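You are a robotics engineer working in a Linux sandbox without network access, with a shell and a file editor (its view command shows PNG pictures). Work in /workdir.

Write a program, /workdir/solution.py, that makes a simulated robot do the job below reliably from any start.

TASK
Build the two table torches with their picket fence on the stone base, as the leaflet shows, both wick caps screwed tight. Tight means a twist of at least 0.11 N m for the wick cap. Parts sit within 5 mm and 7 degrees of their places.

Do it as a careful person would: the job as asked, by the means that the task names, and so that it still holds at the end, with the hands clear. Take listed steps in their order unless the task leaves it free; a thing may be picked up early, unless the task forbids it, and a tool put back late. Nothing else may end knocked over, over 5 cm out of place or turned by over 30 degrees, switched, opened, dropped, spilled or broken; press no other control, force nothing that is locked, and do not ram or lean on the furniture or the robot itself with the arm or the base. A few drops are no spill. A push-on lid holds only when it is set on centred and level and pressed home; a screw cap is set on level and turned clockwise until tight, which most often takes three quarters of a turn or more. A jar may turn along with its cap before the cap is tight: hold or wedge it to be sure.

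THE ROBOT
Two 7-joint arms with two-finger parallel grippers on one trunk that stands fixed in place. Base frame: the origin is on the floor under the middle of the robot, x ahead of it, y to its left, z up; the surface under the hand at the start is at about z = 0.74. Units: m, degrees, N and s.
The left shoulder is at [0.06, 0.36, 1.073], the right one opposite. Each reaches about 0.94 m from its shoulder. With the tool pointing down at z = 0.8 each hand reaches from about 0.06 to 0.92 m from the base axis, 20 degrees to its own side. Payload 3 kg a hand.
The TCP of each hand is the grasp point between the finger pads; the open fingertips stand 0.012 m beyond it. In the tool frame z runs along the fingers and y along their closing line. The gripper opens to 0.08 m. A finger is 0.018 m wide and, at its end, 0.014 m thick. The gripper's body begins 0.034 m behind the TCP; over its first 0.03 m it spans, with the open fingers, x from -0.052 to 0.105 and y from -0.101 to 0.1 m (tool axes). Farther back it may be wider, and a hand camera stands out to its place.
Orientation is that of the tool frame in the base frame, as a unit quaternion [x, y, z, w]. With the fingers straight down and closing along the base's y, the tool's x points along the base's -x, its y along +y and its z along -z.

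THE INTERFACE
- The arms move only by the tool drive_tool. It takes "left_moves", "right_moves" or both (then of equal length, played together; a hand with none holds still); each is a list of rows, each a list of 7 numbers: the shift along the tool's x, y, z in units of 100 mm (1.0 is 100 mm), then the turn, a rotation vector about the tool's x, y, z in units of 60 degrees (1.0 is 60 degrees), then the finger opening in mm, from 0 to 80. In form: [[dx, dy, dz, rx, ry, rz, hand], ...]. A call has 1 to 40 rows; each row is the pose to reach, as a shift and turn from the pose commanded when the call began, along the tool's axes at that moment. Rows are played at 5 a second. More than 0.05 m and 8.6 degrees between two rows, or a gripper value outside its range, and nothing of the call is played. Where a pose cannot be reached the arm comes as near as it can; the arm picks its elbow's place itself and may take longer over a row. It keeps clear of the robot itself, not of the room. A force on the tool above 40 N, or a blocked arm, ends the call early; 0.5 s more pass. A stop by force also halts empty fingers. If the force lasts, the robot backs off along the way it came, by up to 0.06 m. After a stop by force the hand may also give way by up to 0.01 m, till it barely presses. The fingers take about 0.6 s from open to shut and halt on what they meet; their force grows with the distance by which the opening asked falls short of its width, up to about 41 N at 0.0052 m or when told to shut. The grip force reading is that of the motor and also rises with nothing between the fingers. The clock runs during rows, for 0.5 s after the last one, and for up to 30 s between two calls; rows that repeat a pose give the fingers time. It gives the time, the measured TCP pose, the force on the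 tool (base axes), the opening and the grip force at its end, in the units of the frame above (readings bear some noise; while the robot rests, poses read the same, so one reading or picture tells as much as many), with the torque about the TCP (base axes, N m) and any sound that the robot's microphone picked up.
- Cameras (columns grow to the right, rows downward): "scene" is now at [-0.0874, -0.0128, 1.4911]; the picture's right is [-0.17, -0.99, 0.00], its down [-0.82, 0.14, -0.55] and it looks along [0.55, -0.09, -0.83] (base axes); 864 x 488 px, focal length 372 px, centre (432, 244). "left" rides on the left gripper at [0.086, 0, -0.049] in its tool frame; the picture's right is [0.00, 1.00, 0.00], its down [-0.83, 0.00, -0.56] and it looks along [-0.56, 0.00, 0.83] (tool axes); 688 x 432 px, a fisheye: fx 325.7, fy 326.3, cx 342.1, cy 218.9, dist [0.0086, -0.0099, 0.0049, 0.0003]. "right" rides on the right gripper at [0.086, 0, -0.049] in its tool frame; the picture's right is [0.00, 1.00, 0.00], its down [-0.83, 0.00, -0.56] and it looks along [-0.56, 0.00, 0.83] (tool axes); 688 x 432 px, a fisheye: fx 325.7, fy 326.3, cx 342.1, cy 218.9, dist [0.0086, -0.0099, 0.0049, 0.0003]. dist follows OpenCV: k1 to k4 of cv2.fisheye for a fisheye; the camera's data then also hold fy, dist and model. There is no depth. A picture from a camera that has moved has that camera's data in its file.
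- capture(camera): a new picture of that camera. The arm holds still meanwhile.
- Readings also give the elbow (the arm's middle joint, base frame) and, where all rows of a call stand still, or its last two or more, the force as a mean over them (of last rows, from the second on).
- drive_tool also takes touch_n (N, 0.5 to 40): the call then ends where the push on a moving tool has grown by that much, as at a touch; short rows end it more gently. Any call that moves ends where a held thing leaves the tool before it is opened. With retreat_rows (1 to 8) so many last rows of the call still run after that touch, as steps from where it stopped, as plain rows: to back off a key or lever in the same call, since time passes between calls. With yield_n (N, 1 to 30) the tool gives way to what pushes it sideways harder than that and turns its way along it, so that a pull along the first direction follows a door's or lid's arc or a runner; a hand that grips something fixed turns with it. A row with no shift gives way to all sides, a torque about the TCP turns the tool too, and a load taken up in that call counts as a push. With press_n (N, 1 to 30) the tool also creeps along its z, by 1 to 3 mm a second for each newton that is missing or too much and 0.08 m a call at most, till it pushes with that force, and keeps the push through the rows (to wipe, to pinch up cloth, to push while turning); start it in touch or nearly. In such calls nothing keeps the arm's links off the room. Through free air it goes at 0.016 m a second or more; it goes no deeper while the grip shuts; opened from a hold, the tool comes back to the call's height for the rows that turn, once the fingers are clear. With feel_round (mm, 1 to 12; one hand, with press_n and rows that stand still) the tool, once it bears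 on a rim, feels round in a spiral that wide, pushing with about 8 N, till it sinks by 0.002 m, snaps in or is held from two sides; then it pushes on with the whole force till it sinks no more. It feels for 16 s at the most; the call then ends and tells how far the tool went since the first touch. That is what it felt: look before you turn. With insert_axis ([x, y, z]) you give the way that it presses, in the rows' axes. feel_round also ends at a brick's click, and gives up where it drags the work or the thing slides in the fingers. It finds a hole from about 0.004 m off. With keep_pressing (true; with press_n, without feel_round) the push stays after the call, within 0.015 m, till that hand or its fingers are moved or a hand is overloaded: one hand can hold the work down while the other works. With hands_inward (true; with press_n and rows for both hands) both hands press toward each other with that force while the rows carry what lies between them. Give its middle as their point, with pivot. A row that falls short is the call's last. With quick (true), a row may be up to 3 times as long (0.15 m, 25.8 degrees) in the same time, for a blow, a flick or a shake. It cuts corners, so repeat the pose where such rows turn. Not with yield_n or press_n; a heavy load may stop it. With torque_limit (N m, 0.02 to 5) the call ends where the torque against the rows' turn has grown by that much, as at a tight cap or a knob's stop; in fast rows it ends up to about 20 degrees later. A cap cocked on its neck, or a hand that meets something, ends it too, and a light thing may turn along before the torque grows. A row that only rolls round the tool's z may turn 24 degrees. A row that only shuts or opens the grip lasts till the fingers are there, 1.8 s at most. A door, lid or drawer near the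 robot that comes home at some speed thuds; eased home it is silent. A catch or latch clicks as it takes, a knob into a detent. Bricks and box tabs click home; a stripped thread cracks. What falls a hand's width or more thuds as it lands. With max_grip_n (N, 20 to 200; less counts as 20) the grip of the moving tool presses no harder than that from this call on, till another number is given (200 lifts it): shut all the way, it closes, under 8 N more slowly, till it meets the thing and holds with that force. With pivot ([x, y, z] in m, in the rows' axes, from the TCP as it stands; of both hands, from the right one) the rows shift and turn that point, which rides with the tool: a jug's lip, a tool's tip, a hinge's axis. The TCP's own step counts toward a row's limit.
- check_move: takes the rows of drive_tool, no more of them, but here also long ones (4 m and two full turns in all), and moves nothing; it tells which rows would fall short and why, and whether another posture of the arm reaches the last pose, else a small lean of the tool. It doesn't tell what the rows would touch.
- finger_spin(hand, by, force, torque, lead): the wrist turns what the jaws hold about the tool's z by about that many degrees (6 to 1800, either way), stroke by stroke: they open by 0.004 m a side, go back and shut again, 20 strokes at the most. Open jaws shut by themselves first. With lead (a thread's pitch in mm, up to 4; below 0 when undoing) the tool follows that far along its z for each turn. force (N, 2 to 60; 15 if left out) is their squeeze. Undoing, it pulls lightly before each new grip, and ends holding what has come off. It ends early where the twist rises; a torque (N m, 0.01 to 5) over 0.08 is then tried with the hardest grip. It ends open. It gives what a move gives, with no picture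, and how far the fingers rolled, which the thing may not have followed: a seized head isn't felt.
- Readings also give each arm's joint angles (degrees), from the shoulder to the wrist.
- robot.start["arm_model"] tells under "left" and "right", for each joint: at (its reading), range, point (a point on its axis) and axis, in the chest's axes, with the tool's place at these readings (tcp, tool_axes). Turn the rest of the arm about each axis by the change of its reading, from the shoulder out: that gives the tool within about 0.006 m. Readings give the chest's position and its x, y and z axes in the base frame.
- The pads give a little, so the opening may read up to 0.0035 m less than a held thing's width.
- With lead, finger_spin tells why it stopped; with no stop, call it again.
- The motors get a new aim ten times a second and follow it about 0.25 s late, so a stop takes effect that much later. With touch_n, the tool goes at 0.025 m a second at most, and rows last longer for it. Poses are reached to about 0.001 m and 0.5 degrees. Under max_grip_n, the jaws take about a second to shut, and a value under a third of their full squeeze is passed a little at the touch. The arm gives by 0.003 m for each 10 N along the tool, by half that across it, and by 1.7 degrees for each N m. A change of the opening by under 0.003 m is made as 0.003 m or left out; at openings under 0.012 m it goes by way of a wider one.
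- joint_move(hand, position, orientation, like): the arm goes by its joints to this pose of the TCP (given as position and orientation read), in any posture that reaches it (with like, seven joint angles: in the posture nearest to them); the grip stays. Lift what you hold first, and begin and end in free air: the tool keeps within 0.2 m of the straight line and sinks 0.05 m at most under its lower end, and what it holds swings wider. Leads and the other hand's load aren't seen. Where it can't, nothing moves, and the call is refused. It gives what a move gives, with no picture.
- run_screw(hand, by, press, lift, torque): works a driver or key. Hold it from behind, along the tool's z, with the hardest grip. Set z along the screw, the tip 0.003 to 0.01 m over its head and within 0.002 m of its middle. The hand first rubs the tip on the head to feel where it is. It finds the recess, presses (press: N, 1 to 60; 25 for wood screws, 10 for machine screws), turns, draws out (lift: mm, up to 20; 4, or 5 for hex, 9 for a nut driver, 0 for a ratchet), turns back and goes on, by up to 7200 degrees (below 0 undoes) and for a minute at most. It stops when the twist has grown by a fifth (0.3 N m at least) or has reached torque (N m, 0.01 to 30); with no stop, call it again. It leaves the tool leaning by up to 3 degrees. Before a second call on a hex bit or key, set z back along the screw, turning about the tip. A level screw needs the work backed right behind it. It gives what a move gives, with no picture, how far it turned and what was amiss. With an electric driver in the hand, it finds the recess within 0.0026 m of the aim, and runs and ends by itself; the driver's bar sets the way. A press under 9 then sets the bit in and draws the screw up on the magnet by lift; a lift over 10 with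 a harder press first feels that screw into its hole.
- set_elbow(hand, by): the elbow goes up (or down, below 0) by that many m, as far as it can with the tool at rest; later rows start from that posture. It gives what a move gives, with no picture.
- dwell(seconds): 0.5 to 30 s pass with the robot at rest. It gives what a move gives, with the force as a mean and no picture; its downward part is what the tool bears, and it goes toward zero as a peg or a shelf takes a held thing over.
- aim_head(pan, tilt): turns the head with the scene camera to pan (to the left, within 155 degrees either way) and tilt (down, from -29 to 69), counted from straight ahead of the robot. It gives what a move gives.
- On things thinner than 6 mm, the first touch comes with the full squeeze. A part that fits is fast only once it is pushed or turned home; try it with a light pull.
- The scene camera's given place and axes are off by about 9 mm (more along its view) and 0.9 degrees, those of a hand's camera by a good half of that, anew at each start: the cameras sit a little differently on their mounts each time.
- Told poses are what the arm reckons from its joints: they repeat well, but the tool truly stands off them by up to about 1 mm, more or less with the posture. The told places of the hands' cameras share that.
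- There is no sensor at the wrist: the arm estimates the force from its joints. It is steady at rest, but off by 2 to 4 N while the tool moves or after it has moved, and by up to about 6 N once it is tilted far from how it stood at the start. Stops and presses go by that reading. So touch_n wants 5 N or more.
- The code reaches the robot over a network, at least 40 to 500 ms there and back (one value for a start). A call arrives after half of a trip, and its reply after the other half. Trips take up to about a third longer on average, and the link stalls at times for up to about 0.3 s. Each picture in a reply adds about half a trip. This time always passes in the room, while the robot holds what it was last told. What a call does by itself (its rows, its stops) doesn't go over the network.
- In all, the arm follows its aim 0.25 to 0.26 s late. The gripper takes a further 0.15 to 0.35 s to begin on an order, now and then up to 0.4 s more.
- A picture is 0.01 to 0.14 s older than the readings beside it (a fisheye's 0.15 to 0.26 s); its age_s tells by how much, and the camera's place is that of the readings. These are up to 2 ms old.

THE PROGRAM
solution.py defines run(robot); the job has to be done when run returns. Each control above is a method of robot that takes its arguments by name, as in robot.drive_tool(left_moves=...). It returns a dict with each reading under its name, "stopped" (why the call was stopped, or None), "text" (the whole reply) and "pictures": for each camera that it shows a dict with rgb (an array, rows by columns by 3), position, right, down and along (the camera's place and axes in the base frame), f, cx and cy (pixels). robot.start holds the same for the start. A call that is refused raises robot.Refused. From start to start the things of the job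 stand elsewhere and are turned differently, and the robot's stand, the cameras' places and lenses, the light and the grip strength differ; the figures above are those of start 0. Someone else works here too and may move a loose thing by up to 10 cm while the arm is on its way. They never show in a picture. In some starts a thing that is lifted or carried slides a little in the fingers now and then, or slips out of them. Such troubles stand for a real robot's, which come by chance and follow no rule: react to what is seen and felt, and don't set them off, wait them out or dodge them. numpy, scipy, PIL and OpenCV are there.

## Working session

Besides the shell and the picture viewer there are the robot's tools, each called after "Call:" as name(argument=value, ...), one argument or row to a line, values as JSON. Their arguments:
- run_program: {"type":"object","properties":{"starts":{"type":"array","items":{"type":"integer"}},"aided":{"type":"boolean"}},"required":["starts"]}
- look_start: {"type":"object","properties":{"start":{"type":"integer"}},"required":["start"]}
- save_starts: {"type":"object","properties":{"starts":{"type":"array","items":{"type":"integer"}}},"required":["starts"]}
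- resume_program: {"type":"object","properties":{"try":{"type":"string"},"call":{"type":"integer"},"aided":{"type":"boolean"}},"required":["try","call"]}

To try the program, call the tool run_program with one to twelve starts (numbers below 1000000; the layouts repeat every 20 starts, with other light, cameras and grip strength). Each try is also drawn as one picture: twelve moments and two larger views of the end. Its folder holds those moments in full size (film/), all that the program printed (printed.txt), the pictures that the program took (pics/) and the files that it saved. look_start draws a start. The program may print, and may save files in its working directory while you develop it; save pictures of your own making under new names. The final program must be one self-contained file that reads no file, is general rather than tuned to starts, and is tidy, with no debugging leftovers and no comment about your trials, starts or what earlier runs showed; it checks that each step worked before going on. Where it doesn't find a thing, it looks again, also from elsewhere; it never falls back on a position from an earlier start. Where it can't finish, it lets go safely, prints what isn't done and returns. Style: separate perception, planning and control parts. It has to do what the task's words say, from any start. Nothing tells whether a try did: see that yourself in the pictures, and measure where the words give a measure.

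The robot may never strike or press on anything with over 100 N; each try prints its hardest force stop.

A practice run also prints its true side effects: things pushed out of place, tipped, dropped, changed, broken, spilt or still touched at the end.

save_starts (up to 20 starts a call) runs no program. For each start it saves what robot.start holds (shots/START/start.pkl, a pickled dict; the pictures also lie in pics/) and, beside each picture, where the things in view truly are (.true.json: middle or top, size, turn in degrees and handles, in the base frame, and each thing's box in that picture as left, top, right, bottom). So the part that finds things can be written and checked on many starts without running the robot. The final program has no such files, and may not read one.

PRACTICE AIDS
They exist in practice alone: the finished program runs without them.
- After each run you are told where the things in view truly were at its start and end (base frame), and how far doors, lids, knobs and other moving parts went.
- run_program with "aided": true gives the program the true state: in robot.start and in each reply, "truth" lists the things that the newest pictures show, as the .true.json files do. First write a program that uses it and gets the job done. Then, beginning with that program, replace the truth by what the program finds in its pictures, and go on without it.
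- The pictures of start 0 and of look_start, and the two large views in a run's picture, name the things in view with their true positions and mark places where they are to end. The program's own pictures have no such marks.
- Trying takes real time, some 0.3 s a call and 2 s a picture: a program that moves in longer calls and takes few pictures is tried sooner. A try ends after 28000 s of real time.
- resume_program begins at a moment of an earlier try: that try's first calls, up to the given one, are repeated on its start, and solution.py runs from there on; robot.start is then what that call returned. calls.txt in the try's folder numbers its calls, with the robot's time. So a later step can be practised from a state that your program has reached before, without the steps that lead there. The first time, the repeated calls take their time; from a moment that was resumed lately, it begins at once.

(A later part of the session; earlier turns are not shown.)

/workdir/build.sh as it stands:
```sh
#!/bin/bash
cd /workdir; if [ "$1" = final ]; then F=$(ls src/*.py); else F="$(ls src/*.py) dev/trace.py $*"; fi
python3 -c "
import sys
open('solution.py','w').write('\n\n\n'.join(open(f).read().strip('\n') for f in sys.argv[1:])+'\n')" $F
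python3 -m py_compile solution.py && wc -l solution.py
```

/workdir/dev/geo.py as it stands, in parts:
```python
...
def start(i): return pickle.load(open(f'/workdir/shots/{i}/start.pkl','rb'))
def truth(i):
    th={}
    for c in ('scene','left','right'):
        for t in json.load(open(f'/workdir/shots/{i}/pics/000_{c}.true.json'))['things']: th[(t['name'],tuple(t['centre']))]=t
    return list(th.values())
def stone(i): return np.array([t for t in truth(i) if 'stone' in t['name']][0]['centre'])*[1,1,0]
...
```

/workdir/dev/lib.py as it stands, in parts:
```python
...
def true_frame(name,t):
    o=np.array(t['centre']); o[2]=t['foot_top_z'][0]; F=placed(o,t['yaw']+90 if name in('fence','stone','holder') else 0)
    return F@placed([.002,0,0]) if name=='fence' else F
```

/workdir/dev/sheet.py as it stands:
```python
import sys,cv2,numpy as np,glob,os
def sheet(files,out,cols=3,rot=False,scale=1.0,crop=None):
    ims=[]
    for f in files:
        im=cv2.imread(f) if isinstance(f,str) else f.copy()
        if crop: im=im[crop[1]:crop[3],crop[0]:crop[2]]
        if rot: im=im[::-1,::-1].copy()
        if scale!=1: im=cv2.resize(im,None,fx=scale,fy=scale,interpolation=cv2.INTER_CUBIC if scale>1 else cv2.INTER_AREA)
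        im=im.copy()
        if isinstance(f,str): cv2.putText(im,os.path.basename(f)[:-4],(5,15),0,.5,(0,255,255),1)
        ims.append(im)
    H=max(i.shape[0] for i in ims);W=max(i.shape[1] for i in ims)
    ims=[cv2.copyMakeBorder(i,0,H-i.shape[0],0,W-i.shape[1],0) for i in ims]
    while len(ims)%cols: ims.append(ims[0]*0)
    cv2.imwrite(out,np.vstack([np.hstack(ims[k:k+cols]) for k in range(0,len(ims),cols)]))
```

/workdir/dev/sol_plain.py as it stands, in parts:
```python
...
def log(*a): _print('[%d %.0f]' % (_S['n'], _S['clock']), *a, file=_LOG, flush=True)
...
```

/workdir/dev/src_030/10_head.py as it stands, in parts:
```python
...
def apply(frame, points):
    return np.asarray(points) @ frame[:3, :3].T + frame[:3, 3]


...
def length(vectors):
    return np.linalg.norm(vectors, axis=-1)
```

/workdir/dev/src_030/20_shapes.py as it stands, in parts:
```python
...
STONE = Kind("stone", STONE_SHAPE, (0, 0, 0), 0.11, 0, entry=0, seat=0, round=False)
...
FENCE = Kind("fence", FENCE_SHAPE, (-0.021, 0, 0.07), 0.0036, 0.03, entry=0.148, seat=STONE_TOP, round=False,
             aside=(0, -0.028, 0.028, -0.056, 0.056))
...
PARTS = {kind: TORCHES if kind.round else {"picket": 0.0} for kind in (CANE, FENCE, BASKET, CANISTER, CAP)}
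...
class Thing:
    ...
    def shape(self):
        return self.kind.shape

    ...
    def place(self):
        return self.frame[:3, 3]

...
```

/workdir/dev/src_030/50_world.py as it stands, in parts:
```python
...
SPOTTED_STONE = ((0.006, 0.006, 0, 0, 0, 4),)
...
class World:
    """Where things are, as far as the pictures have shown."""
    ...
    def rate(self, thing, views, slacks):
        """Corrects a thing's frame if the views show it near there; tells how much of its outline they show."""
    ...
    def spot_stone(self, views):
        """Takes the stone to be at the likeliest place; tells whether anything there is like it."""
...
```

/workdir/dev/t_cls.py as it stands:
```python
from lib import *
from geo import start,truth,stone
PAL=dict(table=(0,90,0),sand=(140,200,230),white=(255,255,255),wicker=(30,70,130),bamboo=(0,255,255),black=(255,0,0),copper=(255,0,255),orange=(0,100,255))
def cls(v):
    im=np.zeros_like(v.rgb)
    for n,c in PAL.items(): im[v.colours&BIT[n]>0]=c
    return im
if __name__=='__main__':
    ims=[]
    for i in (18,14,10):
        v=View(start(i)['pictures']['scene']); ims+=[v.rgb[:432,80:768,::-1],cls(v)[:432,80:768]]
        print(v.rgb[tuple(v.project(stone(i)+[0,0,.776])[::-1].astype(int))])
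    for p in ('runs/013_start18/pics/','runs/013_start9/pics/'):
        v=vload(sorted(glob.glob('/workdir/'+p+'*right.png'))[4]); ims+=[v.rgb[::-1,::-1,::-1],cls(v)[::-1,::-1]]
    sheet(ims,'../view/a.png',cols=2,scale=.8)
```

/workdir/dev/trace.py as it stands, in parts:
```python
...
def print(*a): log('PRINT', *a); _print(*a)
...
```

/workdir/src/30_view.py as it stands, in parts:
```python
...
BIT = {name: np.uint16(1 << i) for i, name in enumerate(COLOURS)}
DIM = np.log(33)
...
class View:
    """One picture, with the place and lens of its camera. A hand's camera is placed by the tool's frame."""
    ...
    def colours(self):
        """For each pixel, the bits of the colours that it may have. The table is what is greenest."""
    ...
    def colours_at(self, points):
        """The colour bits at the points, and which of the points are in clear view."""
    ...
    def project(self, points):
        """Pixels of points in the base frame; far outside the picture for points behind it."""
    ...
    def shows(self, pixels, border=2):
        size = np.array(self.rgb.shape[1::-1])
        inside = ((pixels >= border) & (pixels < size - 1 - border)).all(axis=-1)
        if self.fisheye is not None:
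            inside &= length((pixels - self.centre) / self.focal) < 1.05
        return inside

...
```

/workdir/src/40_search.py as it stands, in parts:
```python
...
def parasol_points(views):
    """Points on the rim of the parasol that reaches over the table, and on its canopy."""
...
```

Call:
save_starts(
  starts=[5040,5041,5042,5043,5044,5045,5046,5047,5048,5049,5050,5051,5052,5053,5054,5055,5056,5057,5058,5059],
)

```text
shots/5040: start.pkl, pics/000_scene.true.json, pics/000_right.true.json, pics/000_left.true.json
shots/5041: start.pkl, pics/000_scene.true.json, pics/000_right.true.json, pics/000_left.true.json
shots/5042: start.pkl, pics/000_scene.true.json, pics/000_right.true.json, pics/000_left.true.json
shots/5043: start.pkl, pics/000_scene.true.json, pics/000_right.true.json, pics/000_left.true.json
shots/5044: start.pkl, pics/000_scene.true.json, pics/000_right.true.json, pics/000_left.true.json
shots/5045: start.pkl, pics/000_scene.true.json, pics/000_right.true.json, pics/000_left.true.json
shots/5046: start.pkl, pics/000_scene.true.json, pics/000_right.true.json, pics/000_left.true.json
shots/5047: start.pkl, pics/000_scene.true.json, pics/000_right.true.json, pics/000_left.true.json
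shots/5048: start.pkl, pics/000_scene.true.json, pics/000_right.true.json, pics/000_left.true.json
shots/5049: start.pkl, pics/000_scene.true.json, pics/000_right.true.json, pics/000_left.true.json
shots/5050: start.pkl, pics/000_scene.true.json, pics/000_right.true.json, pics/000_left.true.json
shots/5051: start.pkl, pics/000_scene.true.json, pics/000_right.true.json, pics/000_left.true.json
shots/5052: start.pkl, pics/000_scene.true.json, pics/000_right.true.json, pics/000_left.true.json
shots/5053: start.pkl, pics/000_scene.true.json, pics/000_right.true.json, pics/000_left.true.json
shots/5054: start.pkl, pics/000_scene.true.json, pics/000_right.true.json, pics/000_left.true.json
shots/5055: start.pkl, pics/000_scene.true.json, pics/000_right.true.json, pics/000_left.true.json
shots/5056: start.pkl, pics/000_scene.true.json, pics/000_right.true.json, pics/000_left.true.json
shots/5057: start.pkl, pics/000_scene.true.json, pics/000_right.true.json, pics/000_left.true.json
shots/5058: start.pkl, pics/000_scene.true.json, pics/000_right.true.json, pics/000_left.true.json
shots/5059: start.pkl, pics/000_scene.true.json, pics/000_right.true.json, pics/000_left.true.json
```

```bash
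cd /workdir/dev; tail -n 2 fa.txt; tail -n 1 fb.txt; cat > t_cast.py <<'EOF'
# t_cast.py starts : colour classes and the first sight of the stone on saved starts
from lib import *
from geo import start,truth
np.set_printoptions(precision=2)
rows=[]
for i in map(int,sys.argv[1:]):
    st=start(i); T={}
    for t in truth(i): T.setdefault(t['name'].split()[-1],[]).append(t)
    sc=View(st['pictures']['scene']); w=World(); ok=w.spot_stone([sc]); s=ok and w.rate(w.stone,[sc],SPOTTED_STONE); c=np.array(T['stone'][0]['centre'])
    P=parasol_points([sc]); out='%d stone %s %.2f err %.0f parasol %d'%(i,ok,s,1000*length(w.stone.place[:2]-c[:2]) if ok else -1,len(P))
    for cam in ('scene','left','right'):
        v=View(st['pictures'][cam]); r,g,b=cv2.split(np.log(cv2.GaussianBlur(v.rgb.astype(np.float32),(0,0),1)+6)); gr=(2*g-r-b)*(g>DIM); m=gr>=.7*np.percentile(gr,98)
        tone=[np.median(x[m]) for x in (r-g,g-b,g)]; cover=(v.colours[m]&1>0).mean(); sh={}
        for k in (STONE,*PARTS):
            for t in T.get(k.name,[]):
                F=true_frame(k.name,t); B=k.shape.balls; B=B[B[:,3]>(.004 if k not in (FENCE,) else .001)]; X=apply(F,B[:,:3]); px=v.project(X); s=v.shows(px)&((px[:,1]<300)|(cam=='scene'))
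                if s.mean()>.9: bits=v.colours_at(X)[0][s]; sh.setdefault(k.name,[]).append((bits&BIT[k.shape.colour]>0).mean())
        rows.append((i,cam,tone,cover,sh))
    print(out,flush=True)
for cam in ('scene','left','right'):
    R=[r for r in rows if r[1]==cam]; print(cam,'tone',np.percentile([r[2] for r in R],[0,50,100],axis=0).T.round(2).tolist(),'cover',np.sort([r[3] for r in R])[:4])
    for k in (STONE,*PARTS):
        X=sorted((round(float(max(r[4][k.name])),2),r[0]) for r in R if k.name in r[4])
        if X: print('  ',k.name,len(X),'median',X[len(X)//2][0],X[:5])
EOF
OMP_NUM_THREADS=1 python3 t_cast.py $(seq 5000 5059) > o1.txt; awk '/^50/ && ($4<0.6 || $6>15 || $8<300)' o1.txt; grep -v '^50' o1.txt
```

```text
029_start718 9 61s cane 0.87 cane 0.89 fenc 0.73 bask 0.72 cani 0.79 cani 0.79 cap 0.83 cap 0.80 bask 0.73 3823 ['leaflet', 'ball'] [-53.5  65.5] front -19.0
029_start719 9 65s cane 0.79 cane 0.84 bask 0.78 cani 0.78 cani 0.81 cap 0.85 cap 0.83 bask 0.68 fenc 0.65 2938 ['ball'] [-54.5  64.5] front -18.0
030_start819 9 75s cane 0.88 cane 0.84 bask 0.74 bask 0.73 cani 0.80 cani 0.85 cap 0.75 cap 0.82 fenc 0.67 3828 ['leaflet', 'ball'] [-55.5  64. ] front -19.5
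5006 stone True 0.82 err 32 parasol 972
5008 stone True 0.98 err 16 parasol 964
5010 stone True 0.79 err 23 parasol 856
5013 stone True 0.99 err 18 parasol 956
5014 stone True 0.98 err 16 parasol 936
5015 stone True 0.99 err 22 parasol 1088
5023 stone True 0.70 err 18 parasol 872
5026 stone True 0.96 err 28 parasol 1008
5027 stone True 1.00 err 17 parasol 1036
5031 stone True 0.98 err 16 parasol 1004
5033 stone True 0.97 err 26 parasol 1060
5034 stone True 1.00 err 18 parasol 948
5037 stone True 0.79 err 18 parasol 1008
5038 stone True 0.94 err 23 parasol 820
5041 stone True 0.78 err 29 parasol 1044
5042 stone True 0.99 err 21 parasol 996
5044 stone True 0.81 err 27 parasol 1040
5045 stone True 1.00 err 20 parasol 1028
5048 stone True 0.81 err 17 parasol 976
5050 stone True 0.51 err 21 parasol 520
5053 stone True 0.99 err 17 parasol 1036
5055 stone True 0.63 err 21 parasol 1000
5059 stone True 1.00 err 16 parasol 956
scene tone [[-0.28, -0.19, -0.13], [0.14, 0.2, 0.28], [4.85, 5.07, 5.27]] cover [0.97 0.97 0.97 0.97]
   stone 60 median 0.97 [(0.0, 5012), (0.0, 5015), (0.0, 5020), (0.0, 5026), (0.0, 5029)]
   fence 60 median 0.9 [(0.32, 5006), (0.52, 5010), (0.53, 5014), (0.59, 5026), (0.59, 5033)]
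   basket 60 median 0.84 [(0.41, 5029), (0.41, 5041), (0.43, 5038), (0.47, 5026), (0.5, 5033)]
   canister 60 median 0.71 [(0.17, 5044), (0.19, 5015), (0.29, 5034), (0.33, 5041), (0.36, 5026)]
   cap 60 median 0.62 [(0.0, 5015), (0.0, 5026), (0.0, 5041), (0.0, 5044), (0.0, 5048)]
left tone [[-0.24, -0.19, -0.09], [0.12, 0.2, 0.27], [4.76, 4.96, 5.28]] cover [0.96 0.96 0.96 0.96]
   stone 47 median 1.0 [(0.11, 5035), (0.17, 5015), (0.22, 5004), (0.39, 5024), (0.42, 5034)]
   fence 18 median 0.95 [(0.35, 5033), (0.79, 5026), (0.84, 5006), (0.93, 5034), (0.93, 5038)]
   basket 46 median 0.98 [(0.76, 5046), (0.81, 5041), (0.86, 5033), (0.86, 5057), (0.9, 5017)]
   canister 42 median 0.86 [(0.43, 5026), (0.55, 5015), (0.55, 5051), (0.57, 5038), (0.62, 5047)]
   cap 45 median 0.88 [(0.25, 5036), (0.38, 5015), (0.38, 5018), (0.38, 5026), (0.38, 5051)]
right tone [[-0.34, -0.19, -0.15], [0.13, 0.21, 0.25], [4.64, 4.93, 5.32]] cover [0.97 0.97 0.97 0.97]
   stone 46 median 1.0 [(0.67, 5018), (0.72, 5037), (0.89, 5017), (0.92, 5013), (0.92, 5034)]
   fence 17 median 0.96 [(0.41, 5034), (0.68, 5044), (0.75, 5038), (0.82, 5043), (0.88, 5018)]
   basket 12 median 0.91 [(0.66, 5017), (0.79, 5038), (0.86, 5053), (0.87, 5020), (0.9, 5024)]
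   canister 57 median 0.86 [(0.0, 5005), (0.0, 5010), (0.0, 5023), (0.02, 5000), (0.02, 5036)]
   cap 52 median 0.75 [(0.25, 5050), (0.38, 5018), (0.38, 5037), (0.38, 5051), (0.5, 5001)]/workdir/dev/t_cast.py:17: RuntimeWarning: Mean of empty slice.
  if s.mean()>.9: bits=v.colours_at(X)[0][s]; sh.setdefault(k.name,[]).append((bits&BIT[k.shape.colour]>0).mean())
numpy/_core/_methods.py:144: RuntimeWarning: invalid value encountered in scalar divide
  ret = ret.dtype.type(ret / rcount)
```

```bash
cd /workdir/dev; grep -h '# map_room' ../runs/029_*/log.txt | cut -c1-70 | awk '{print $5,$6,$7}' | sort | uniq -c | sort -k2 | head -3; grep -m1 '# map_room' ../runs/029_start719/log.txt | cut -c1-100; cat > t_c2.py <<'EOF'
from t_cls import *
ims=[]
for a in sys.argv[1:]:
    i,cam=a.split(':'); v=View(start(int(i))['pictures'][cam]); c=cls(v); im=v.rgb[:,:,::-1]
    if cam=='scene': im,c=(cv2.resize(x[120:336,250:594],(688,432)) for x in (im,c))
    ims.append(np.vstack([im,c]))
cv2.imwrite('/workdir/view/a.png',cv2.resize(np.vstack([np.hstack(ims[:3]),np.hstack(ims[3:])]),None,fx=.65,fy=.65,interpolation=cv2.INTER_AREA))
EOF
python3 t_c2.py 5005:right 5010:right 5035:left 5012:scene 5050:scene 5015:left
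```

```text
      1 (2962, ['ball'], array([-545.,
      1 (3822, ['leaflet', 'ball'],
      1 (3833, ['leaflet', 'ball'],
[29 43] # map_room (2962, ['ball'], array([-545.,  645.]), None) cpu 5.5
```

View /workdir/view/a.png

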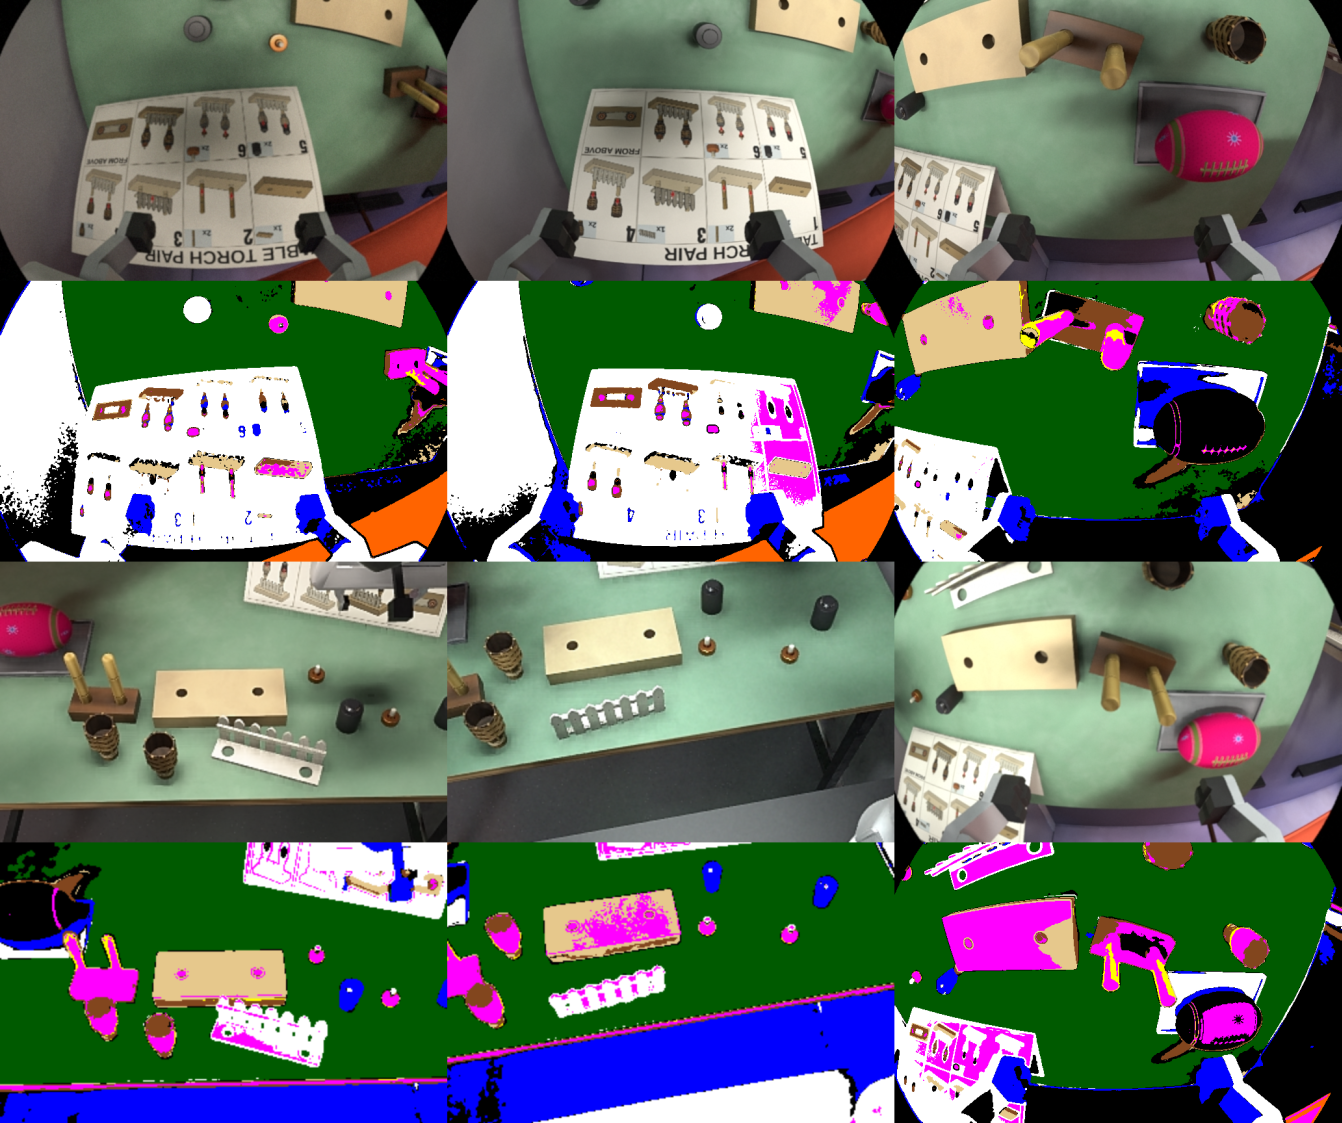

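```bash
cd /workdir; ./build.sh final; cp -r src dev/src_031; cp solution.py dev/final_031.py; awk 'length>120' solution.py; diff dev/final_030.py solution.py
```

```text
2053 solution.py
338a339
> DIM = np.log(33)
363c364
<         """For each pixel, the bits of the colours that it may have."""
---
>         """For each pixel, the bits of the colours that it may have. The table is what is greenest."""
366,368c367,368
<         table = (tones[..., 0] < -0.12) & (tones[..., 1] > 0.06)
<         if table.any():
<             tones -= np.median(tones[table], axis=0)
---
>         greenness = (2 * green - red - blue) * (green > DIM)
>         tones -= np.median(tones[greenness >= 0.7 * np.percentile(greenness, 98)], axis=0)
590c590
<         scores[:, ~binary_erosion(self.table(), iterations=3)] = -1
---
>         scores[:, ~binary_erosion(self.table())] = -1
```

Call:
run_program(
  starts=[900,901,902,903,905,907,908,910,911,916,917,919],
  aided=false,
)

```text
start 900: the program ran to its end; ended at 1283 s after 447 calls; force stops 0; side effects: tt fence on the floor; picture: runs/034_start900/film.png
truly, at the start (base frame, m): small picket fence middle [0.316, 0.067, 0.779], turned -76.0 degrees; bamboo cane middle [0.398, 0.288, 0.816], turned -88.0 degrees; torch basket middle [0.321, 0.275, 0.784], turned -9.0 degrees; torch canister middle [0.552, -0.244, 0.773], turned -41.0 degrees; bamboo cane middle [0.401, 0.224, 0.816], turned -88.0 degrees; torch basket middle [0.541, 0.221, 0.784], turned 168.0 degrees; torch canister middle [0.376, -0.29, 0.773], turned 103.0 degrees; wick cap middle [0.359, -0.41, 0.756], turned 6.0 degrees; wick cap middle [0.492, -0.394, 0.756], turned 177.0 degrees; leaflet middle [0.729, -0.26, 0.873], turned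 -87.0 degrees; pink rugby ball middle [0.6, 0.36, 0.796], turned -87.0 degrees; cane holder middle [0.399, 0.256, 0.755], turned -88.0 degrees; torch base stone middle [0.45, -0.02, 0.758], turned -90.0 degrees
truly, at the end (base frame, m): bamboo cane middle [0.45, 0.05, 0.818], turned -76.0 degrees; torch basket middle [0.321, 0.275, 0.784], turned -9.0 degrees; torch canister middle [0.552, -0.244, 0.773], turned -41.0 degrees; bamboo cane middle [0.45, -0.09, 0.818], turned -76.0 degrees; torch basket middle [0.541, 0.221, 0.784], turned 168.0 degrees; torch canister middle [0.376, -0.29, 0.773], turned 103.0 degrees; wick cap middle [0.359, -0.41, 0.756], turned 6.0 degrees; wick cap middle [0.492, -0.394, 0.756], turned 177.0 degrees; pink rugby ball middle [0.6, 0.36, 0.796], turned -87.0 degrees; cane holder middle [0.399, 0.256, 0.755], turned -88.0 degrees; leaflet middle [0.729, -0.26, 0.873], turned -87.0 degrees
Trying to fit the left cane: stopped in row 8 (left hand): the held thing left the tool; the commanded pose is now the measured one.
Trying to fit the left cane: stopped in row 5 (left hand): the held thing left the tool; the commanded pose is now the measured one.
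Trying to fit the picket fence: stopped in row 9 (left hand): the held thing left the tool; the commanded pose is now the measured one.
Trying to fit the picket fence: no fence is to be seen.
Trying to fit the picket fence: no fence is to be seen.
Trying to fit the picket fence: no fence is to be seen.
Trying to fit the picket fence: no fence is to be seen.
Trying to fit the picket fence: no fence is to be seen.
Trying to fit the picket fence: no fence is to be seen.
Trying to fit the picket fence: no fence is to be seen.
Not done: fit the picket fence, fit the left basket, fit the right basket, fit the left canister, fit the right canister, fit the left cap, tighten the left cap, fit the right cap, tighten the right cap.

start 901: the program ran to its end; ended at 1099 s after 417 calls; force stops 0; side effects: none; picture: runs/034_start901/film.png
truly, at the start (base frame, m): small picket fence middle [0.301, 0.04, 0.779], turned 94.0 degrees; bamboo cane middle [0.432, 0.292, 0.816], turned -107.0 degrees; torch basket middle [0.42, 0.431, 0.784], turned 154.0 degrees; torch canister middle [0.423, -0.15, 0.773], turned -3.0 degrees; bamboo cane middle [0.413, 0.231, 0.816], turned -107.0 degrees; torch basket middle [0.314, 0.288, 0.784], turned -145.0 degrees; torch canister middle [0.308, -0.182, 0.773], turned 178.0 degrees; wick cap middle [0.514, -0.219, 0.756], turned -24.0 degrees; wick cap middle [0.345, -0.12, 0.756], turned 125.0 degrees; leaflet middle [0.748, -0.194, 0.873], turned -103.0 degrees; pink rugby ball middle [0.6, 0.41, 0.796], turned -87.0 degrees; cane holder middle [0.423, 0.262, 0.755], turned -107.0 degrees; torch base stone middle [0.45, 0.03, 0.758], turned -90.0 degrees
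truly, at the end (base frame, m): small picket fence middle [0.448, 0.03, 0.815], turned -90.0 degrees; bamboo cane middle [0.45, 0.101, 0.818], turned -151.0 degrees; torch basket middle [0.45, 0.101, 0.91], turned 154.0 degrees; torch canister middle [0.452, -0.04, 0.944], turned 75.0 degrees; bamboo cane middle [0.451, -0.04, 0.818], turned -106.0 degrees; torch basket middle [0.451, -0.04, 0.91], turned 2.0 degrees; torch canister middle [0.45, 0.101, 0.944], turned -64.0 degrees; wick cap middle [0.45, 0.101, 0.983], turned -25.0 degrees; wick cap middle [0.452, -0.04, 0.983], turned 67.0 degrees; pink rugby ball middle [0.6, 0.41, 0.796], turned -87.0 degrees; cane holder middle [0.422, 0.262, 0.755], turned -107.0 degrees; leaflet middle [0.748, -0.194, 0.873], turned -103.0 degrees
Trying to fit the right basket: the basket is no longer where it was.
Trying to fit the left canister: stopped in row 9 (right hand): the held thing left the tool; the commanded pose is now the measured one.
Both torches are built and their caps are tight.

start 902: the program ran to its end; ended at 991 s after 378 calls; force stops 0; side effects: none; picture: runs/034_start902/film.png
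truly, at the start (base frame, m): small picket fence middle [0.499, 0.037, 0.779], turned -86.0 degrees; bamboo cane middle [0.576, 0.343, 0.816], turned -75.0 degrees; torch basket middle [0.467, 0.247, 0.784], turned -113.0 degrees; torch canister middle [0.54, -0.204, 0.773], turned -143.0 degrees; bamboo cane middle [0.592, 0.281, 0.816], turned -75.0 degrees; torch basket middle [0.498, 0.47, 0.784], turned 70.0 degrees; torch canister middle [0.534, -0.311, 0.773], turned -3.0 degrees; wick cap middle [0.696, -0.211, 0.756], turned 167.0 degrees; wick cap middle [0.614, -0.194, 0.756], turned -146.0 degrees; cane holder middle [0.584, 0.312, 0.755], turned -75.0 degrees; torch base stone middle [0.6, 0.03, 0.758], turned -90.0 degrees; pink rugby ball middle [0.75, 0.41, 0.796], turned -87.0 degrees; leaflet middle [0.911, -0.264, 0.873], turned -104.0 degrees
truly, at the end (base frame, m): small picket fence middle [0.561, 0.04, 0.773], turned -91.0 degrees; bamboo cane middle [0.6, -0.04, 0.818], turned -73.0 degrees; torch basket middle [0.467, 0.247, 0.784], turned -113.0 degrees; torch canister middle [0.54, -0.204, 0.773], turned -143.0 degrees; bamboo cane middle [0.603, 0.101, 0.818], turned -13.0 degrees; torch basket middle [0.498, 0.47, 0.784], turned 70.0 degrees; torch canister middle [0.534, -0.311, 0.773], turned -3.0 degrees; wick cap middle [0.696, -0.211, 0.756], turned 167.0 degrees; wick cap middle [0.614, -0.194, 0.756], turned -146.0 degrees; cane holder middle [0.584, 0.312, 0.755], turned -75.0 degrees; pink rugby ball middle [0.75, 0.41, 0.796], turned -87.0 degrees; leaflet middle [0.911, -0.264, 0.873], turned -104.0 degrees
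Trying to fit the picket fence: stopped in row 10 (right hand): the held thing left the tool; the commanded pose is now the measured one.
Trying to fit the picket fence: stopped in row 10 (right hand): the held thing left the tool; the commanded pose is now the measured one.
Trying to fit the picket fence: no fence is to be seen.
Trying to fit the picket fence: no fence is to be seen.
Trying to fit the picket fence: no fence is to be seen.
Trying to fit the picket fence: no fence is to be seen.
Trying to fit the picket fence: no fence is to be seen.
Trying to fit the picket fence: no fence is to be seen.
Not done: fit the picket fence, fit the left basket, fit the right basket, fit the left canister, fit the right canister, fit the left cap, tighten the left cap, fit the right cap, tighten the right cap.

start 903: the program ran to its end; ended at 886 s after 352 calls; force stops 0; side effects: none; picture: runs/034_start903/film.png
truly, at the start (base frame, m): small picket fence middle [0.38, 0.001, 0.779], turned 84.0 degrees; bamboo cane middle [0.507, 0.246, 0.816], turned -71.0 degrees; torch basket middle [0.396, 0.182, 0.784], turned -142.0 degrees; torch canister middle [0.484, -0.308, 0.773], turned 120.0 degrees; bamboo cane middle [0.527, 0.185, 0.816], turned -71.0 degrees; torch basket middle [0.394, 0.297, 0.784], turned -5.0 degrees; torch canister middle [0.389, -0.215, 0.773], turned -81.0 degrees; wick cap middle [0.474, -0.402, 0.756], turned -50.0 degrees; wick cap middle [0.316, -0.344, 0.756], turned -144.0 degrees; cane holder middle [0.517, 0.216, 0.755], turned -71.0 degrees; torch base stone middle [0.5, -0.02, 0.758], turned -90.0 degrees; pink rugby ball middle [0.65, 0.36, 0.796], turned -87.0 degrees; leaflet middle [0.833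, -0.289, 0.873], turned -78.0 degrees
truly, at the end (base frame, m): small picket fence middle [0.498, -0.019, 0.815], turned -90.0 degrees; bamboo cane middle [0.501, 0.05, 0.818], turned -129.0 degrees; torch basket middle [0.5, -0.089, 0.91], turned -142.0 degrees; torch canister middle [0.501, -0.09, 0.944], turned -56.0 degrees; bamboo cane middle [0.5, -0.09, 0.818], turned -72.0 degrees; torch basket middle [0.501, 0.05, 0.91], turned -125.0 degrees; torch canister middle [0.502, 0.049, 0.944], turned -98.0 degrees; wick cap middle [0.502, 0.049, 0.983], turned -50.0 degrees; wick cap middle [0.501, -0.09, 0.983], turned -147.0 degrees; pink rugby ball middle [0.65, 0.36, 0.796], turned -87.0 degrees; cane holder middle [0.517, 0.216, 0.755], turned -71.0 degrees; leaflet middle [0.833, -0.289, 0.873], turned -78.0 degrees
Trying to fit the left canister: stopped in row 12 (right hand): the held thing left the tool; the commanded pose is now the measured one.
Both torches are built and their caps are tight.

start 905: the program ran to its end; ended at 998 s after 396 calls; force stops 0; side effects: none; picture: runs/034_start905/film.png
truly, at the start (base frame, m): small picket fence middle [0.317, -0.017, 0.779], turned -84.0 degrees; bamboo cane middle [0.57, 0.193, 0.816], turned -76.0 degrees; torch basket middle [0.469, 0.385, 0.784], turned 37.0 degrees; torch canister middle [0.449, -0.251, 0.773], turned -29.0 degrees; bamboo cane middle [0.586, 0.131, 0.816], turned -76.0 degrees; torch basket middle [0.398, 0.228, 0.784], turned -69.0 degrees; torch canister middle [0.521, -0.294, 0.773], turned -91.0 degrees; wick cap middle [0.545, -0.16, 0.756], turned 35.0 degrees; wick cap middle [0.385, -0.326, 0.756], turned -141.0 degrees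; pink rugby ball middle [0.6, 0.36, 0.796], turned -87.0 degrees; torch base stone middle [0.45, -0.02, 0.758], turned -90.0 degrees; cane holder middle [0.578, 0.162, 0.755], turned -76.0 degrees; leaflet middle [0.74, -0.314, 0.873], turned -85.0 degrees
truly, at the end (base frame, m): small picket fence middle [0.448, -0.02, 0.815], turned -90.0 degrees; bamboo cane middle [0.45, -0.09, 0.818], turned -106.0 degrees; torch basket middle [0.45, 0.049, 0.91], turned 36.0 degrees; torch canister middle [0.45, 0.048, 0.944], turned -29.0 degrees; bamboo cane middle [0.45, 0.049, 0.818], turned -122.0 degrees; torch basket middle [0.45, -0.09, 0.91], turned -83.0 degrees; torch canister middle [0.45, -0.089, 0.944], turned -151.0 degrees; wick cap middle [0.45, -0.089, 0.983], turned 34.0 degrees; wick cap middle [0.45, 0.048, 0.983], turned -138.0 degrees; pink rugby ball middle [0.6, 0.36, 0.796], turned -87.0 degrees; leaflet middle [0.74, -0.314, 0.873], turned -85.0 degrees; cane holder middle [0.578, 0.162, 0.755], turned -75.0 degrees
Trying to fit the left canister: stopped in row 16 (right hand): the held thing left the tool; the commanded pose is now the measured one.
Trying to fit the right canister: the canister is no longer where it was.
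Both torches are built and their caps are tight.

start 907: the program ran to its end; ended at 835 s after 303 calls; force stops 0; side effects: none; picture: runs/034_start907/film.png
truly, at the start (base frame, m): small picket fence middle [0.382, -0.015, 0.779], turned -96.0 degrees; bamboo cane middle [0.548, 0.245, 0.816], turned -84.0 degrees; torch basket middle [0.455, 0.257, 0.784], turned -139.0 degrees; torch canister middle [0.571, -0.242, 0.773], turned -3.0 degrees; bamboo cane middle [0.554, 0.181, 0.816], turned -84.0 degrees; torch basket middle [0.421, 0.359, 0.784], turned 91.0 degrees; torch canister middle [0.666, -0.237, 0.773], turned -78.0 degrees; wick cap middle [0.454, 0.067, 0.756], turned -47.0 degrees; wick cap middle [0.449, -0.009, 0.756], turned 69.0 degrees; cane holder middle [0.551, 0.213, 0.755], turned -84.0 degrees; pink rugby ball middle [0.7, 0.36, 0.796], turned -87.0 degrees; torch base stone middle [0.55, -0.02, 0.758], turned -90.0 degrees; leaflet middle [0.898, -0.285, 0.873], turned -91.0 degrees
truly, at the end (base frame, m): small picket fence middle [0.548, -0.02, 0.815], turned -90.0 degrees; bamboo cane middle [0.55, -0.09, 0.818], turned -81.0 degrees; torch basket middle [0.55, -0.09, 0.91], turned -139.0 degrees; torch canister middle [0.55, -0.09, 0.944], turned -3.0 degrees; bamboo cane middle [0.551, 0.05, 0.818], turned -25.0 degrees; torch basket middle [0.551, 0.05, 0.91], turned 121.0 degrees; torch canister middle [0.551, 0.05, 0.944], turned -79.0 degrees; wick cap middle [0.55, -0.09, 0.983], turned -46.0 degrees; wick cap middle [0.551, 0.05, 0.983], turned 54.0 degrees; pink rugby ball middle [0.7, 0.36, 0.796], turned -87.0 degrees; cane holder middle [0.551, 0.213, 0.755], turned -84.0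 degrees; leaflet middle [0.898, -0.285, 0.873], turned -91.0 degrees
Both torches are built and their caps are tight.

start 908: the program ran to its end; ended at 919 s after 372 calls; force stops 0; side effects: none; picture: runs/034_start908/film.png
truly, at the start (base frame, m): small picket fence middle [0.409, -0.089, 0.779], turned -97.0 degrees; bamboo cane middle [0.441, 0.238, 0.816], turned -106.0 degrees; torch basket middle [0.531, 0.289, 0.784], turned 57.0 degrees; torch canister middle [0.376, -0.273, 0.773], turned -90.0 degrees; bamboo cane middle [0.423, 0.176, 0.816], turned -106.0 degrees; torch basket middle [0.533, 0.435, 0.784], turned 36.0 degrees; torch canister middle [0.585, -0.232, 0.773], turned 48.0 degrees; wick cap middle [0.463, -0.233, 0.756], turned 180.0 degrees; wick cap middle [0.503, -0.289, 0.756], turned 65.0 degrees; cane holder middle [0.432, 0.207, 0.755], turned -106.0 degrees; pink rugby ball middle [0.7, 0.41, 0.796], turned -87.0 degrees; torch base stone middle [0.55, 0.03, 0.758], turned -90.0 degrees; leaflet middle [0.803, -0.182, 0.873], turned -98.0 degrees
truly, at the end (base frame, m): small picket fence middle [0.394, 0.054, 0.777], turned -84.0 degrees; bamboo cane middle [0.55, 0.1, 0.818], turned -166.0 degrees; torch basket middle [0.531, 0.289, 0.784], turned 57.0 degrees; torch canister middle [0.376, -0.273, 0.773], turned -90.0 degrees; bamboo cane middle [0.55, -0.04, 0.818], turned -105.0 degrees; torch basket middle [0.533, 0.435, 0.784], turned 36.0 degrees; torch canister middle [0.585, -0.232, 0.773], turned 48.0 degrees; wick cap middle [0.463, -0.233, 0.756], turned 180.0 degrees; wick cap middle [0.503, -0.289, 0.756], turned 65.0 degrees; pink rugby ball middle [0.7, 0.41, 0.796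], turned -87.0 degrees; leaflet middle [0.803, -0.182, 0.873], turned -98.0 degrees; cane holder middle [0.432, 0.208, 0.755], turned -106.0 degrees
Trying to fit the picket fence: stopped in row 6 (right hand): the held thing left the tool; the commanded pose is now the measured one.
Trying to fit the picket fence: stopped in row 12 (right hand): the held thing left the tool; the commanded pose is now the measured one.
Trying to fit the picket fence: no fence is to be seen.
Trying to fit the picket fence: no fence is to be seen.
Trying to fit the picket fence: no fence is to be seen.
Trying to fit the picket fence: no fence is to be seen.
Trying to fit the picket fence: no fence is to be seen.
Trying to fit the picket fence: no fence is to be seen.
Not done: fit the picket fence, fit the left basket, fit the right basket, fit the left canister, fit the right canister, fit the left cap, tighten the left cap, fit the right cap, tighten the right cap.

start 910: the program ran to its end; ended at 813 s after 300 calls; force stops 0; side effects: none; picture: runs/034_start910/film.png
truly, at the start (base frame, m): small picket fence middle [0.365, 0.051, 0.779], turned -83.0 degrees; bamboo cane middle [0.437, 0.358, 0.816], turned -83.0 degrees; torch basket middle [0.486, 0.212, 0.784], turned 98.0 degrees; torch canister middle [0.492, -0.368, 0.773], turned 122.0 degrees; bamboo cane middle [0.444, 0.294, 0.816], turned -83.0 degrees; torch basket middle [0.351, 0.243, 0.784], turned -12.0 degrees; torch canister middle [0.571, -0.171, 0.773], turned -79.0 degrees; wick cap middle [0.472, -0.142, 0.756], turned 148.0 degrees; wick cap middle [0.426, -0.286, 0.756], turned -84.0 degrees; leaflet middle [0.776, -0.177, 0.873], turned -92.0 degrees; pink rugby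 ball middle [0.65, 0.41, 0.796], turned -87.0 degrees; torch base stone middle [0.5, 0.03, 0.758], turned -90.0 degrees; cane holder middle [0.44, 0.326, 0.755], turned -83.0 degrees
truly, at the end (base frame, m): small picket fence middle [0.497, 0.03, 0.815], turned -90.0 degrees; bamboo cane middle [0.5, -0.04, 0.818], turned -79.0 degrees; torch basket middle [0.5, 0.1, 0.91], turned 53.0 degrees; torch canister middle [0.498, 0.101, 0.944], turned 46.0 degrees; bamboo cane middle [0.5, 0.1, 0.818], turned -25.0 degrees; torch basket middle [0.5, -0.04, 0.91], turned -100.0 degrees; torch canister middle [0.5, -0.039, 0.944], turned -64.0 degrees; wick cap middle [0.5, -0.039, 0.983], turned 89.0 degrees; wick cap middle [0.498, 0.101, 0.983], turned -82.0 degrees; pink rugby ball middle [0.65, 0.41, 0.796], turned -87.0 degrees; cane holder middle [0.44, 0.326, 0.755], turned -83.0 degrees; leaflet middle [0.776, -0.177, 0.873], turned -92.0 degrees
Both torches are built and their caps are tight.

start 911: the program ran to its end; ended at 761 s after 299 calls; force stops 0; side effects: none; picture: runs/034_start911/film.png
truly, at the start (base frame, m): small picket fence middle [0.417, -0.028, 0.779], turned -88.0 degrees; bamboo cane middle [0.657, 0.146, 0.816], turned -75.0 degrees; torch basket middle [0.401, 0.199, 0.784], turned -95.0 degrees; torch canister middle [0.488, -0.251, 0.773], turned -94.0 degrees; bamboo cane middle [0.674, 0.085, 0.816], turned -75.0 degrees; torch basket middle [0.517, 0.312, 0.784], turned 50.0 degrees; torch canister middle [0.558, -0.283, 0.773], turned -138.0 degrees; wick cap middle [0.588, -0.196, 0.756], turned -179.0 degrees; wick cap middle [0.426, -0.168, 0.756], turned 64.0 degrees; cane holder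 middle [0.666, 0.116, 0.755], turned -75.0 degrees; pink rugby ball middle [0.7, 0.36, 0.796], turned -87.0 degrees; torch base stone middle [0.55, -0.02, 0.758], turned -90.0 degrees; leaflet middle [0.823, -0.203, 0.873], turned -89.0 degrees
truly, at the end (base frame, m): small picket fence middle [0.548, -0.021, 0.815], turned -90.0 degrees; bamboo cane middle [0.55, -0.09, 0.818], turned -75.0 degrees; torch basket middle [0.55, 0.05, 0.91], turned -95.0 degrees; torch canister middle [0.55, -0.09, 0.944], turned -95.0 degrees; bamboo cane middle [0.55, 0.05, 0.818], turned 30.0 degrees; torch basket middle [0.549, -0.09, 0.91], turned 79.0 degrees; torch canister middle [0.55, 0.05, 0.944], turned -138.0 degrees; wick cap middle [0.55, -0.09, 0.983], turned 91.0 degrees; wick cap middle [0.55, 0.05, 0.983], turned 62.0 degrees; pink rugby ball middle [0.7, 0.36, 0.796], turned -87.0 degrees; cane holder middle [0.666, 0.116, 0.755], turned -75.0 degrees; leaflet middle [0.823, -0.203, 0.873], turned -89.0 degrees
Both torches are built and their caps are tight.

start 916: the program ran to its end; ended at 782 s after 300 calls; force stops 0; side effects: none; picture: runs/034_start916/film.png
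truly, at the start (base frame, m): small picket fence middle [0.476, -0.005, 0.779], turned -96.0 degrees; bamboo cane middle [0.617, 0.33, 0.816], turned -96.0 degrees; torch basket middle [0.522, 0.303, 0.784], turned 71.0 degrees; torch canister middle [0.601, -0.178, 0.773], turned -14.0 degrees; bamboo cane middle [0.611, 0.266, 0.816], turned -96.0 degrees; torch basket middle [0.45, 0.197, 0.784], turned -171.0 degrees; torch canister middle [0.479, -0.373, 0.773], turned -39.0 degrees; wick cap middle [0.452, -0.252, 0.756], turned -137.0 degrees; wick cap middle [0.628, -0.288, 0.756], turned -146.0 degrees; cane holder middle [0.614, 0.298, 0.755], turned -96.0 degrees; torch base stone middle [0.6, 0.03, 0.758], turned -90.0 degrees; pink rugby ball middle [0.75, 0.41, 0.796], turned -87.0 degrees
truly, at the end (base frame, m): small picket fence middle [0.598, 0.03, 0.815], turned -90.0 degrees; bamboo cane middle [0.6, 0.1, 0.818], turned -152.0 degrees; torch basket middle [0.601, -0.04, 0.91], turned 74.0 degrees; torch canister middle [0.6, -0.039, 0.944], turned -60.0 degrees; bamboo cane middle [0.6, -0.04, 0.818], turned -96.0 degrees; torch basket middle [0.599, 0.101, 0.91], turned -170.0 degrees; torch canister middle [0.599, 0.1, 0.944], turned -127.0 degrees; wick cap middle [0.6, -0.039, 0.983], turned -136.0 degrees; wick cap middle [0.599, 0.1, 0.983], turned 169.0 degrees; cane holder middle [0.614, 0.298, 0.755], turned -96.0 degrees; pink rugby ball middle [0.75, 0.41, 0.796], turned -87.0 degrees; leaflet middle [0.913, -0.233, 0.873], turned -76.0 degrees
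Both torches are built and their caps are tight.

start 917: the program ran to its end; ended at 853 s after 301 calls; force stops 0; side effects: none; picture: runs/034_start917/film.png
truly, at the start (base frame, m): small picket fence middle [0.381, -0.097, 0.779], turned 79.0 degrees; bamboo cane middle [0.485, 0.357, 0.816], turned -89.0 degrees; torch basket middle [0.66, 0.175, 0.784], turned -58.0 degrees; torch canister middle [0.571, -0.279, 0.773], turned -95.0 degrees; bamboo cane middle [0.487, 0.293, 0.816], turned -89.0 degrees; torch basket middle [0.393, 0.315, 0.784], turned 150.0 degrees; torch canister middle [0.437, -0.358, 0.773], turned 116.0 degrees; wick cap middle [0.539, -0.138, 0.756], turned -28.0 degrees; wick cap middle [0.508, -0.257, 0.756], turned 24.0 degrees; pink rugby ball middle [0.65, 0.41, 0.796], turned -87.0 degrees; cane holder middle [0.486, 0.325, 0.755], turned -89.0 degrees; leaflet middle [0.738, -0.231, 0.873], turned -84.0 degrees; torch base stone middle [0.5, 0.03, 0.758], turned -90.0 degrees
truly, at the end (base frame, m): small picket fence middle [0.498, 0.03, 0.815], turned -90.0 degrees; bamboo cane middle [0.5, -0.04, 0.818], turned -88.0 degrees; torch basket middle [0.499, 0.1, 0.91], turned -104.0 degrees; torch canister middle [0.5, 0.099, 0.944], turned -110.0 degrees; bamboo cane middle [0.5, 0.1, 0.818], turned -14.0 degrees; torch basket middle [0.5, -0.04, 0.91], turned 136.0 degrees; torch canister middle [0.5, -0.039, 0.944], turned 72.0 degrees; wick cap middle [0.5, -0.039, 0.983], turned -163.0 degrees; wick cap middle [0.5, 0.099, 0.983], turned 30.0 degrees; pink rugby ball middle [0.65, 0.41, 0.796], turned -87.0 degrees; cane holder middle [0.486, 0.325, 0.755], turned -89.0 degrees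; leaflet middle [0.738, -0.231, 0.873], turned -84.0 degrees
Both torches are built and their caps are tight.

start 919: the program ran to its end; ended at 753 s after 301 calls; force stops 0; side effects: none; picture: runs/034_start919/film.png
truly, at the start (base frame, m): small picket fence middle [0.449, 0.081, 0.779], turned -94.0 degrees; bamboo cane middle [0.623, 0.286, 0.816], turned -91.0 degrees; torch basket middle [0.614, 0.426, 0.784], turned 43.0 degrees; torch canister middle [0.521, -0.164, 0.773], turned 164.0 degrees; bamboo cane middle [0.622, 0.222, 0.816], turned -91.0 degrees; torch basket middle [0.505, 0.293, 0.784], turned -12.0 degrees; torch canister middle [0.695, -0.179, 0.773], turned -136.0 degrees; wick cap middle [0.548, -0.295, 0.756], turned 36.0 degrees; wick cap middle [0.568, -0.4, 0.756], turned -153.0 degrees; cane holder middle [0.622, 0.254, 0.755], turned -91.0 degrees; pink rugby ball middle [0.749, 0.412, 0.796], turned -88.0 degrees; torch base stone middle [0.6, 0.03, 0.758], turned -90.0 degrees
truly, at the end (base frame, m): small picket fence middle [0.598, 0.03, 0.815], turned -90.0 degrees; bamboo cane middle [0.601, -0.04, 0.818], turned -101.0 degrees; torch basket middle [0.601, -0.04, 0.91], turned 43.0 degrees; torch canister middle [0.599, 0.1, 0.944], turned 164.0 degrees; bamboo cane middle [0.6, 0.1, 0.818], turned -136.0 degrees; torch basket middle [0.6, 0.1, 0.91], turned -12.0 degrees; torch canister middle [0.6, -0.04, 0.944], turned -136.0 degrees; wick cap middle [0.599, 0.1, 0.983], turned -9.0 degrees; wick cap middle [0.6, -0.04, 0.983], turned -49.0 degrees; pink rugby ball middle [0.749, 0.412, 0.796], turned -88.0 degrees; cane holder middle [0.622, 0.253, 0.755], turned -91.0 degrees
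Both torches are built and their caps are tight.
```

```bash
cd /workdir; for r in 902 908 900; do ls runs/034_start$r/pics | grep png | sed -n '28,75p' | tr '\n' ' '; echo; done; ls runs/034_start902/film; sed -n '75,125p' runs/034_start902/calls.txt | tr '\n' ';'
```

```text
106_left.png 108_left.png 111_left.png 113_left.png 117_right.png 120_right.png 122_right.png 124_right.png 126_right.png 132_right.png 134_right.png 143_left.png 145_left.png 148_left.png 150_left.png 152_left.png 157_right.png 159_right.png 161_right.png 163_right.png 166_right.png 171_left.png 173_left.png 175_left.png 177_left.png 182_right.png 184_right.png 186_right.png 188_right.png 193_left.png 195_left.png 197_left.png 199_left.png 201_left.png 205_right.png 208_right.png 210_right.png 212_right.png 214_right.png 219_left.png 221_left.png 223_left.png 225_left.png 229_right.png 231_right.png 234_right.png 236_right.png 241_left.png 
106_left.png 109_left.png 111_left.png 113_left.png 117_right.png 119_right.png 121_right.png 123_right.png 126_right.png 131_right.png 133_right.png 142_left.png 144_left.png 147_left.png 149_left.png 151_left.png 154_right.png 157_right.png 159_right.png 161_right.png 163_right.png 168_left.png 170_left.png 172_left.png 174_left.png 179_right.png 181_right.png 183_right.png 185_right.png 190_left.png 192_left.png 194_left.png 196_left.png 198_left.png 201_right.png 204_right.png 206_right.png 208_right.png 210_right.png 215_left.png 217_left.png 219_left.png 221_left.png 225_right.png 227_right.png 230_right.png 232_right.png 237_left.png 
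086_left.png 096_left.png 098_left.png 100_left.png 103_left.png 105_left.png 110_right.png 112_right.png 114_right.png 117_right.png 119_right.png 124_left.png 126_left.png 133_left.png 135_left.png 142_left.png 147_left.png 149_left.png 156_left.png 158_left.png 165_left.png 169_left.png 171_left.png 180_left.png 182_left.png 185_left.png 187_left.png 189_left.png 192_right.png 194_right.png 197_right.png 199_right.png 201_right.png 205_left.png 207_left.png 209_left.png 211_left.png 215_right.png 218_right.png 220_right.png 222_right.png 227_left.png 229_left.png 231_left.png 233_left.png 235_left.png 239_right.png 241_right.png 
00_0s.png
01_21s.png
02_76s.png
03_99s.png
04_132s.png
05_170s.png
06_247s.png
07_316s.png
08_442s.png
09_571s.png
10_827s.png
11_991s.png
75 168.1 s drive_tool;76 170.0 s drive_tool;77 172.6 s drive_tool;78 174.4 s drive_tool;79 176.3 s drive_tool;80 179.9 s drive_tool;81 181.8 s drive_tool;82 182.2 s capture;83 185.4 s drive_tool;84 185.8 s capture;85 188.4 s drive_tool;86 188.8 s capture;87 192.2 s drive_tool;88 192.6 s capture;89 195.4 s drive_tool;90 195.8 s capture;91 198.6 s drive_tool;92 199.9 s joint_move;93 201.8 s drive_tool;94 202.1 s capture;95 205.4 s drive_tool;96 205.8 s capture;97 208.4 s drive_tool;98 208.8 s capture;99 212.2 s drive_tool;100 212.6 s capture;101 215.5 s drive_tool;102 215.8 s capture;103 218.7 s drive_tool;104 220.0 s joint_move;105 234.1 s drive_tool;106 234.4 s capture;107 239.8 s drive_tool;108 240.2 s capture;109 242.1 s drive_tool;110 244.0 s drive_tool;111 246.5 s drive_tool;112 248.4 s drive_tool;113 250.3 s drive_tool;114 253.9 s drive_tool;115 255.8 s drive_tool;116 256.2 s capture;117 259.4 s drive_tool;118 259.8 s capture;119 262.4 s drive_tool;120 262.8 s capture;121 266.2 s drive_tool;122 266.6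 s capture;123 269.4 s drive_tool;124 269.8 s capture;125 272.6 s drive_tool;
```

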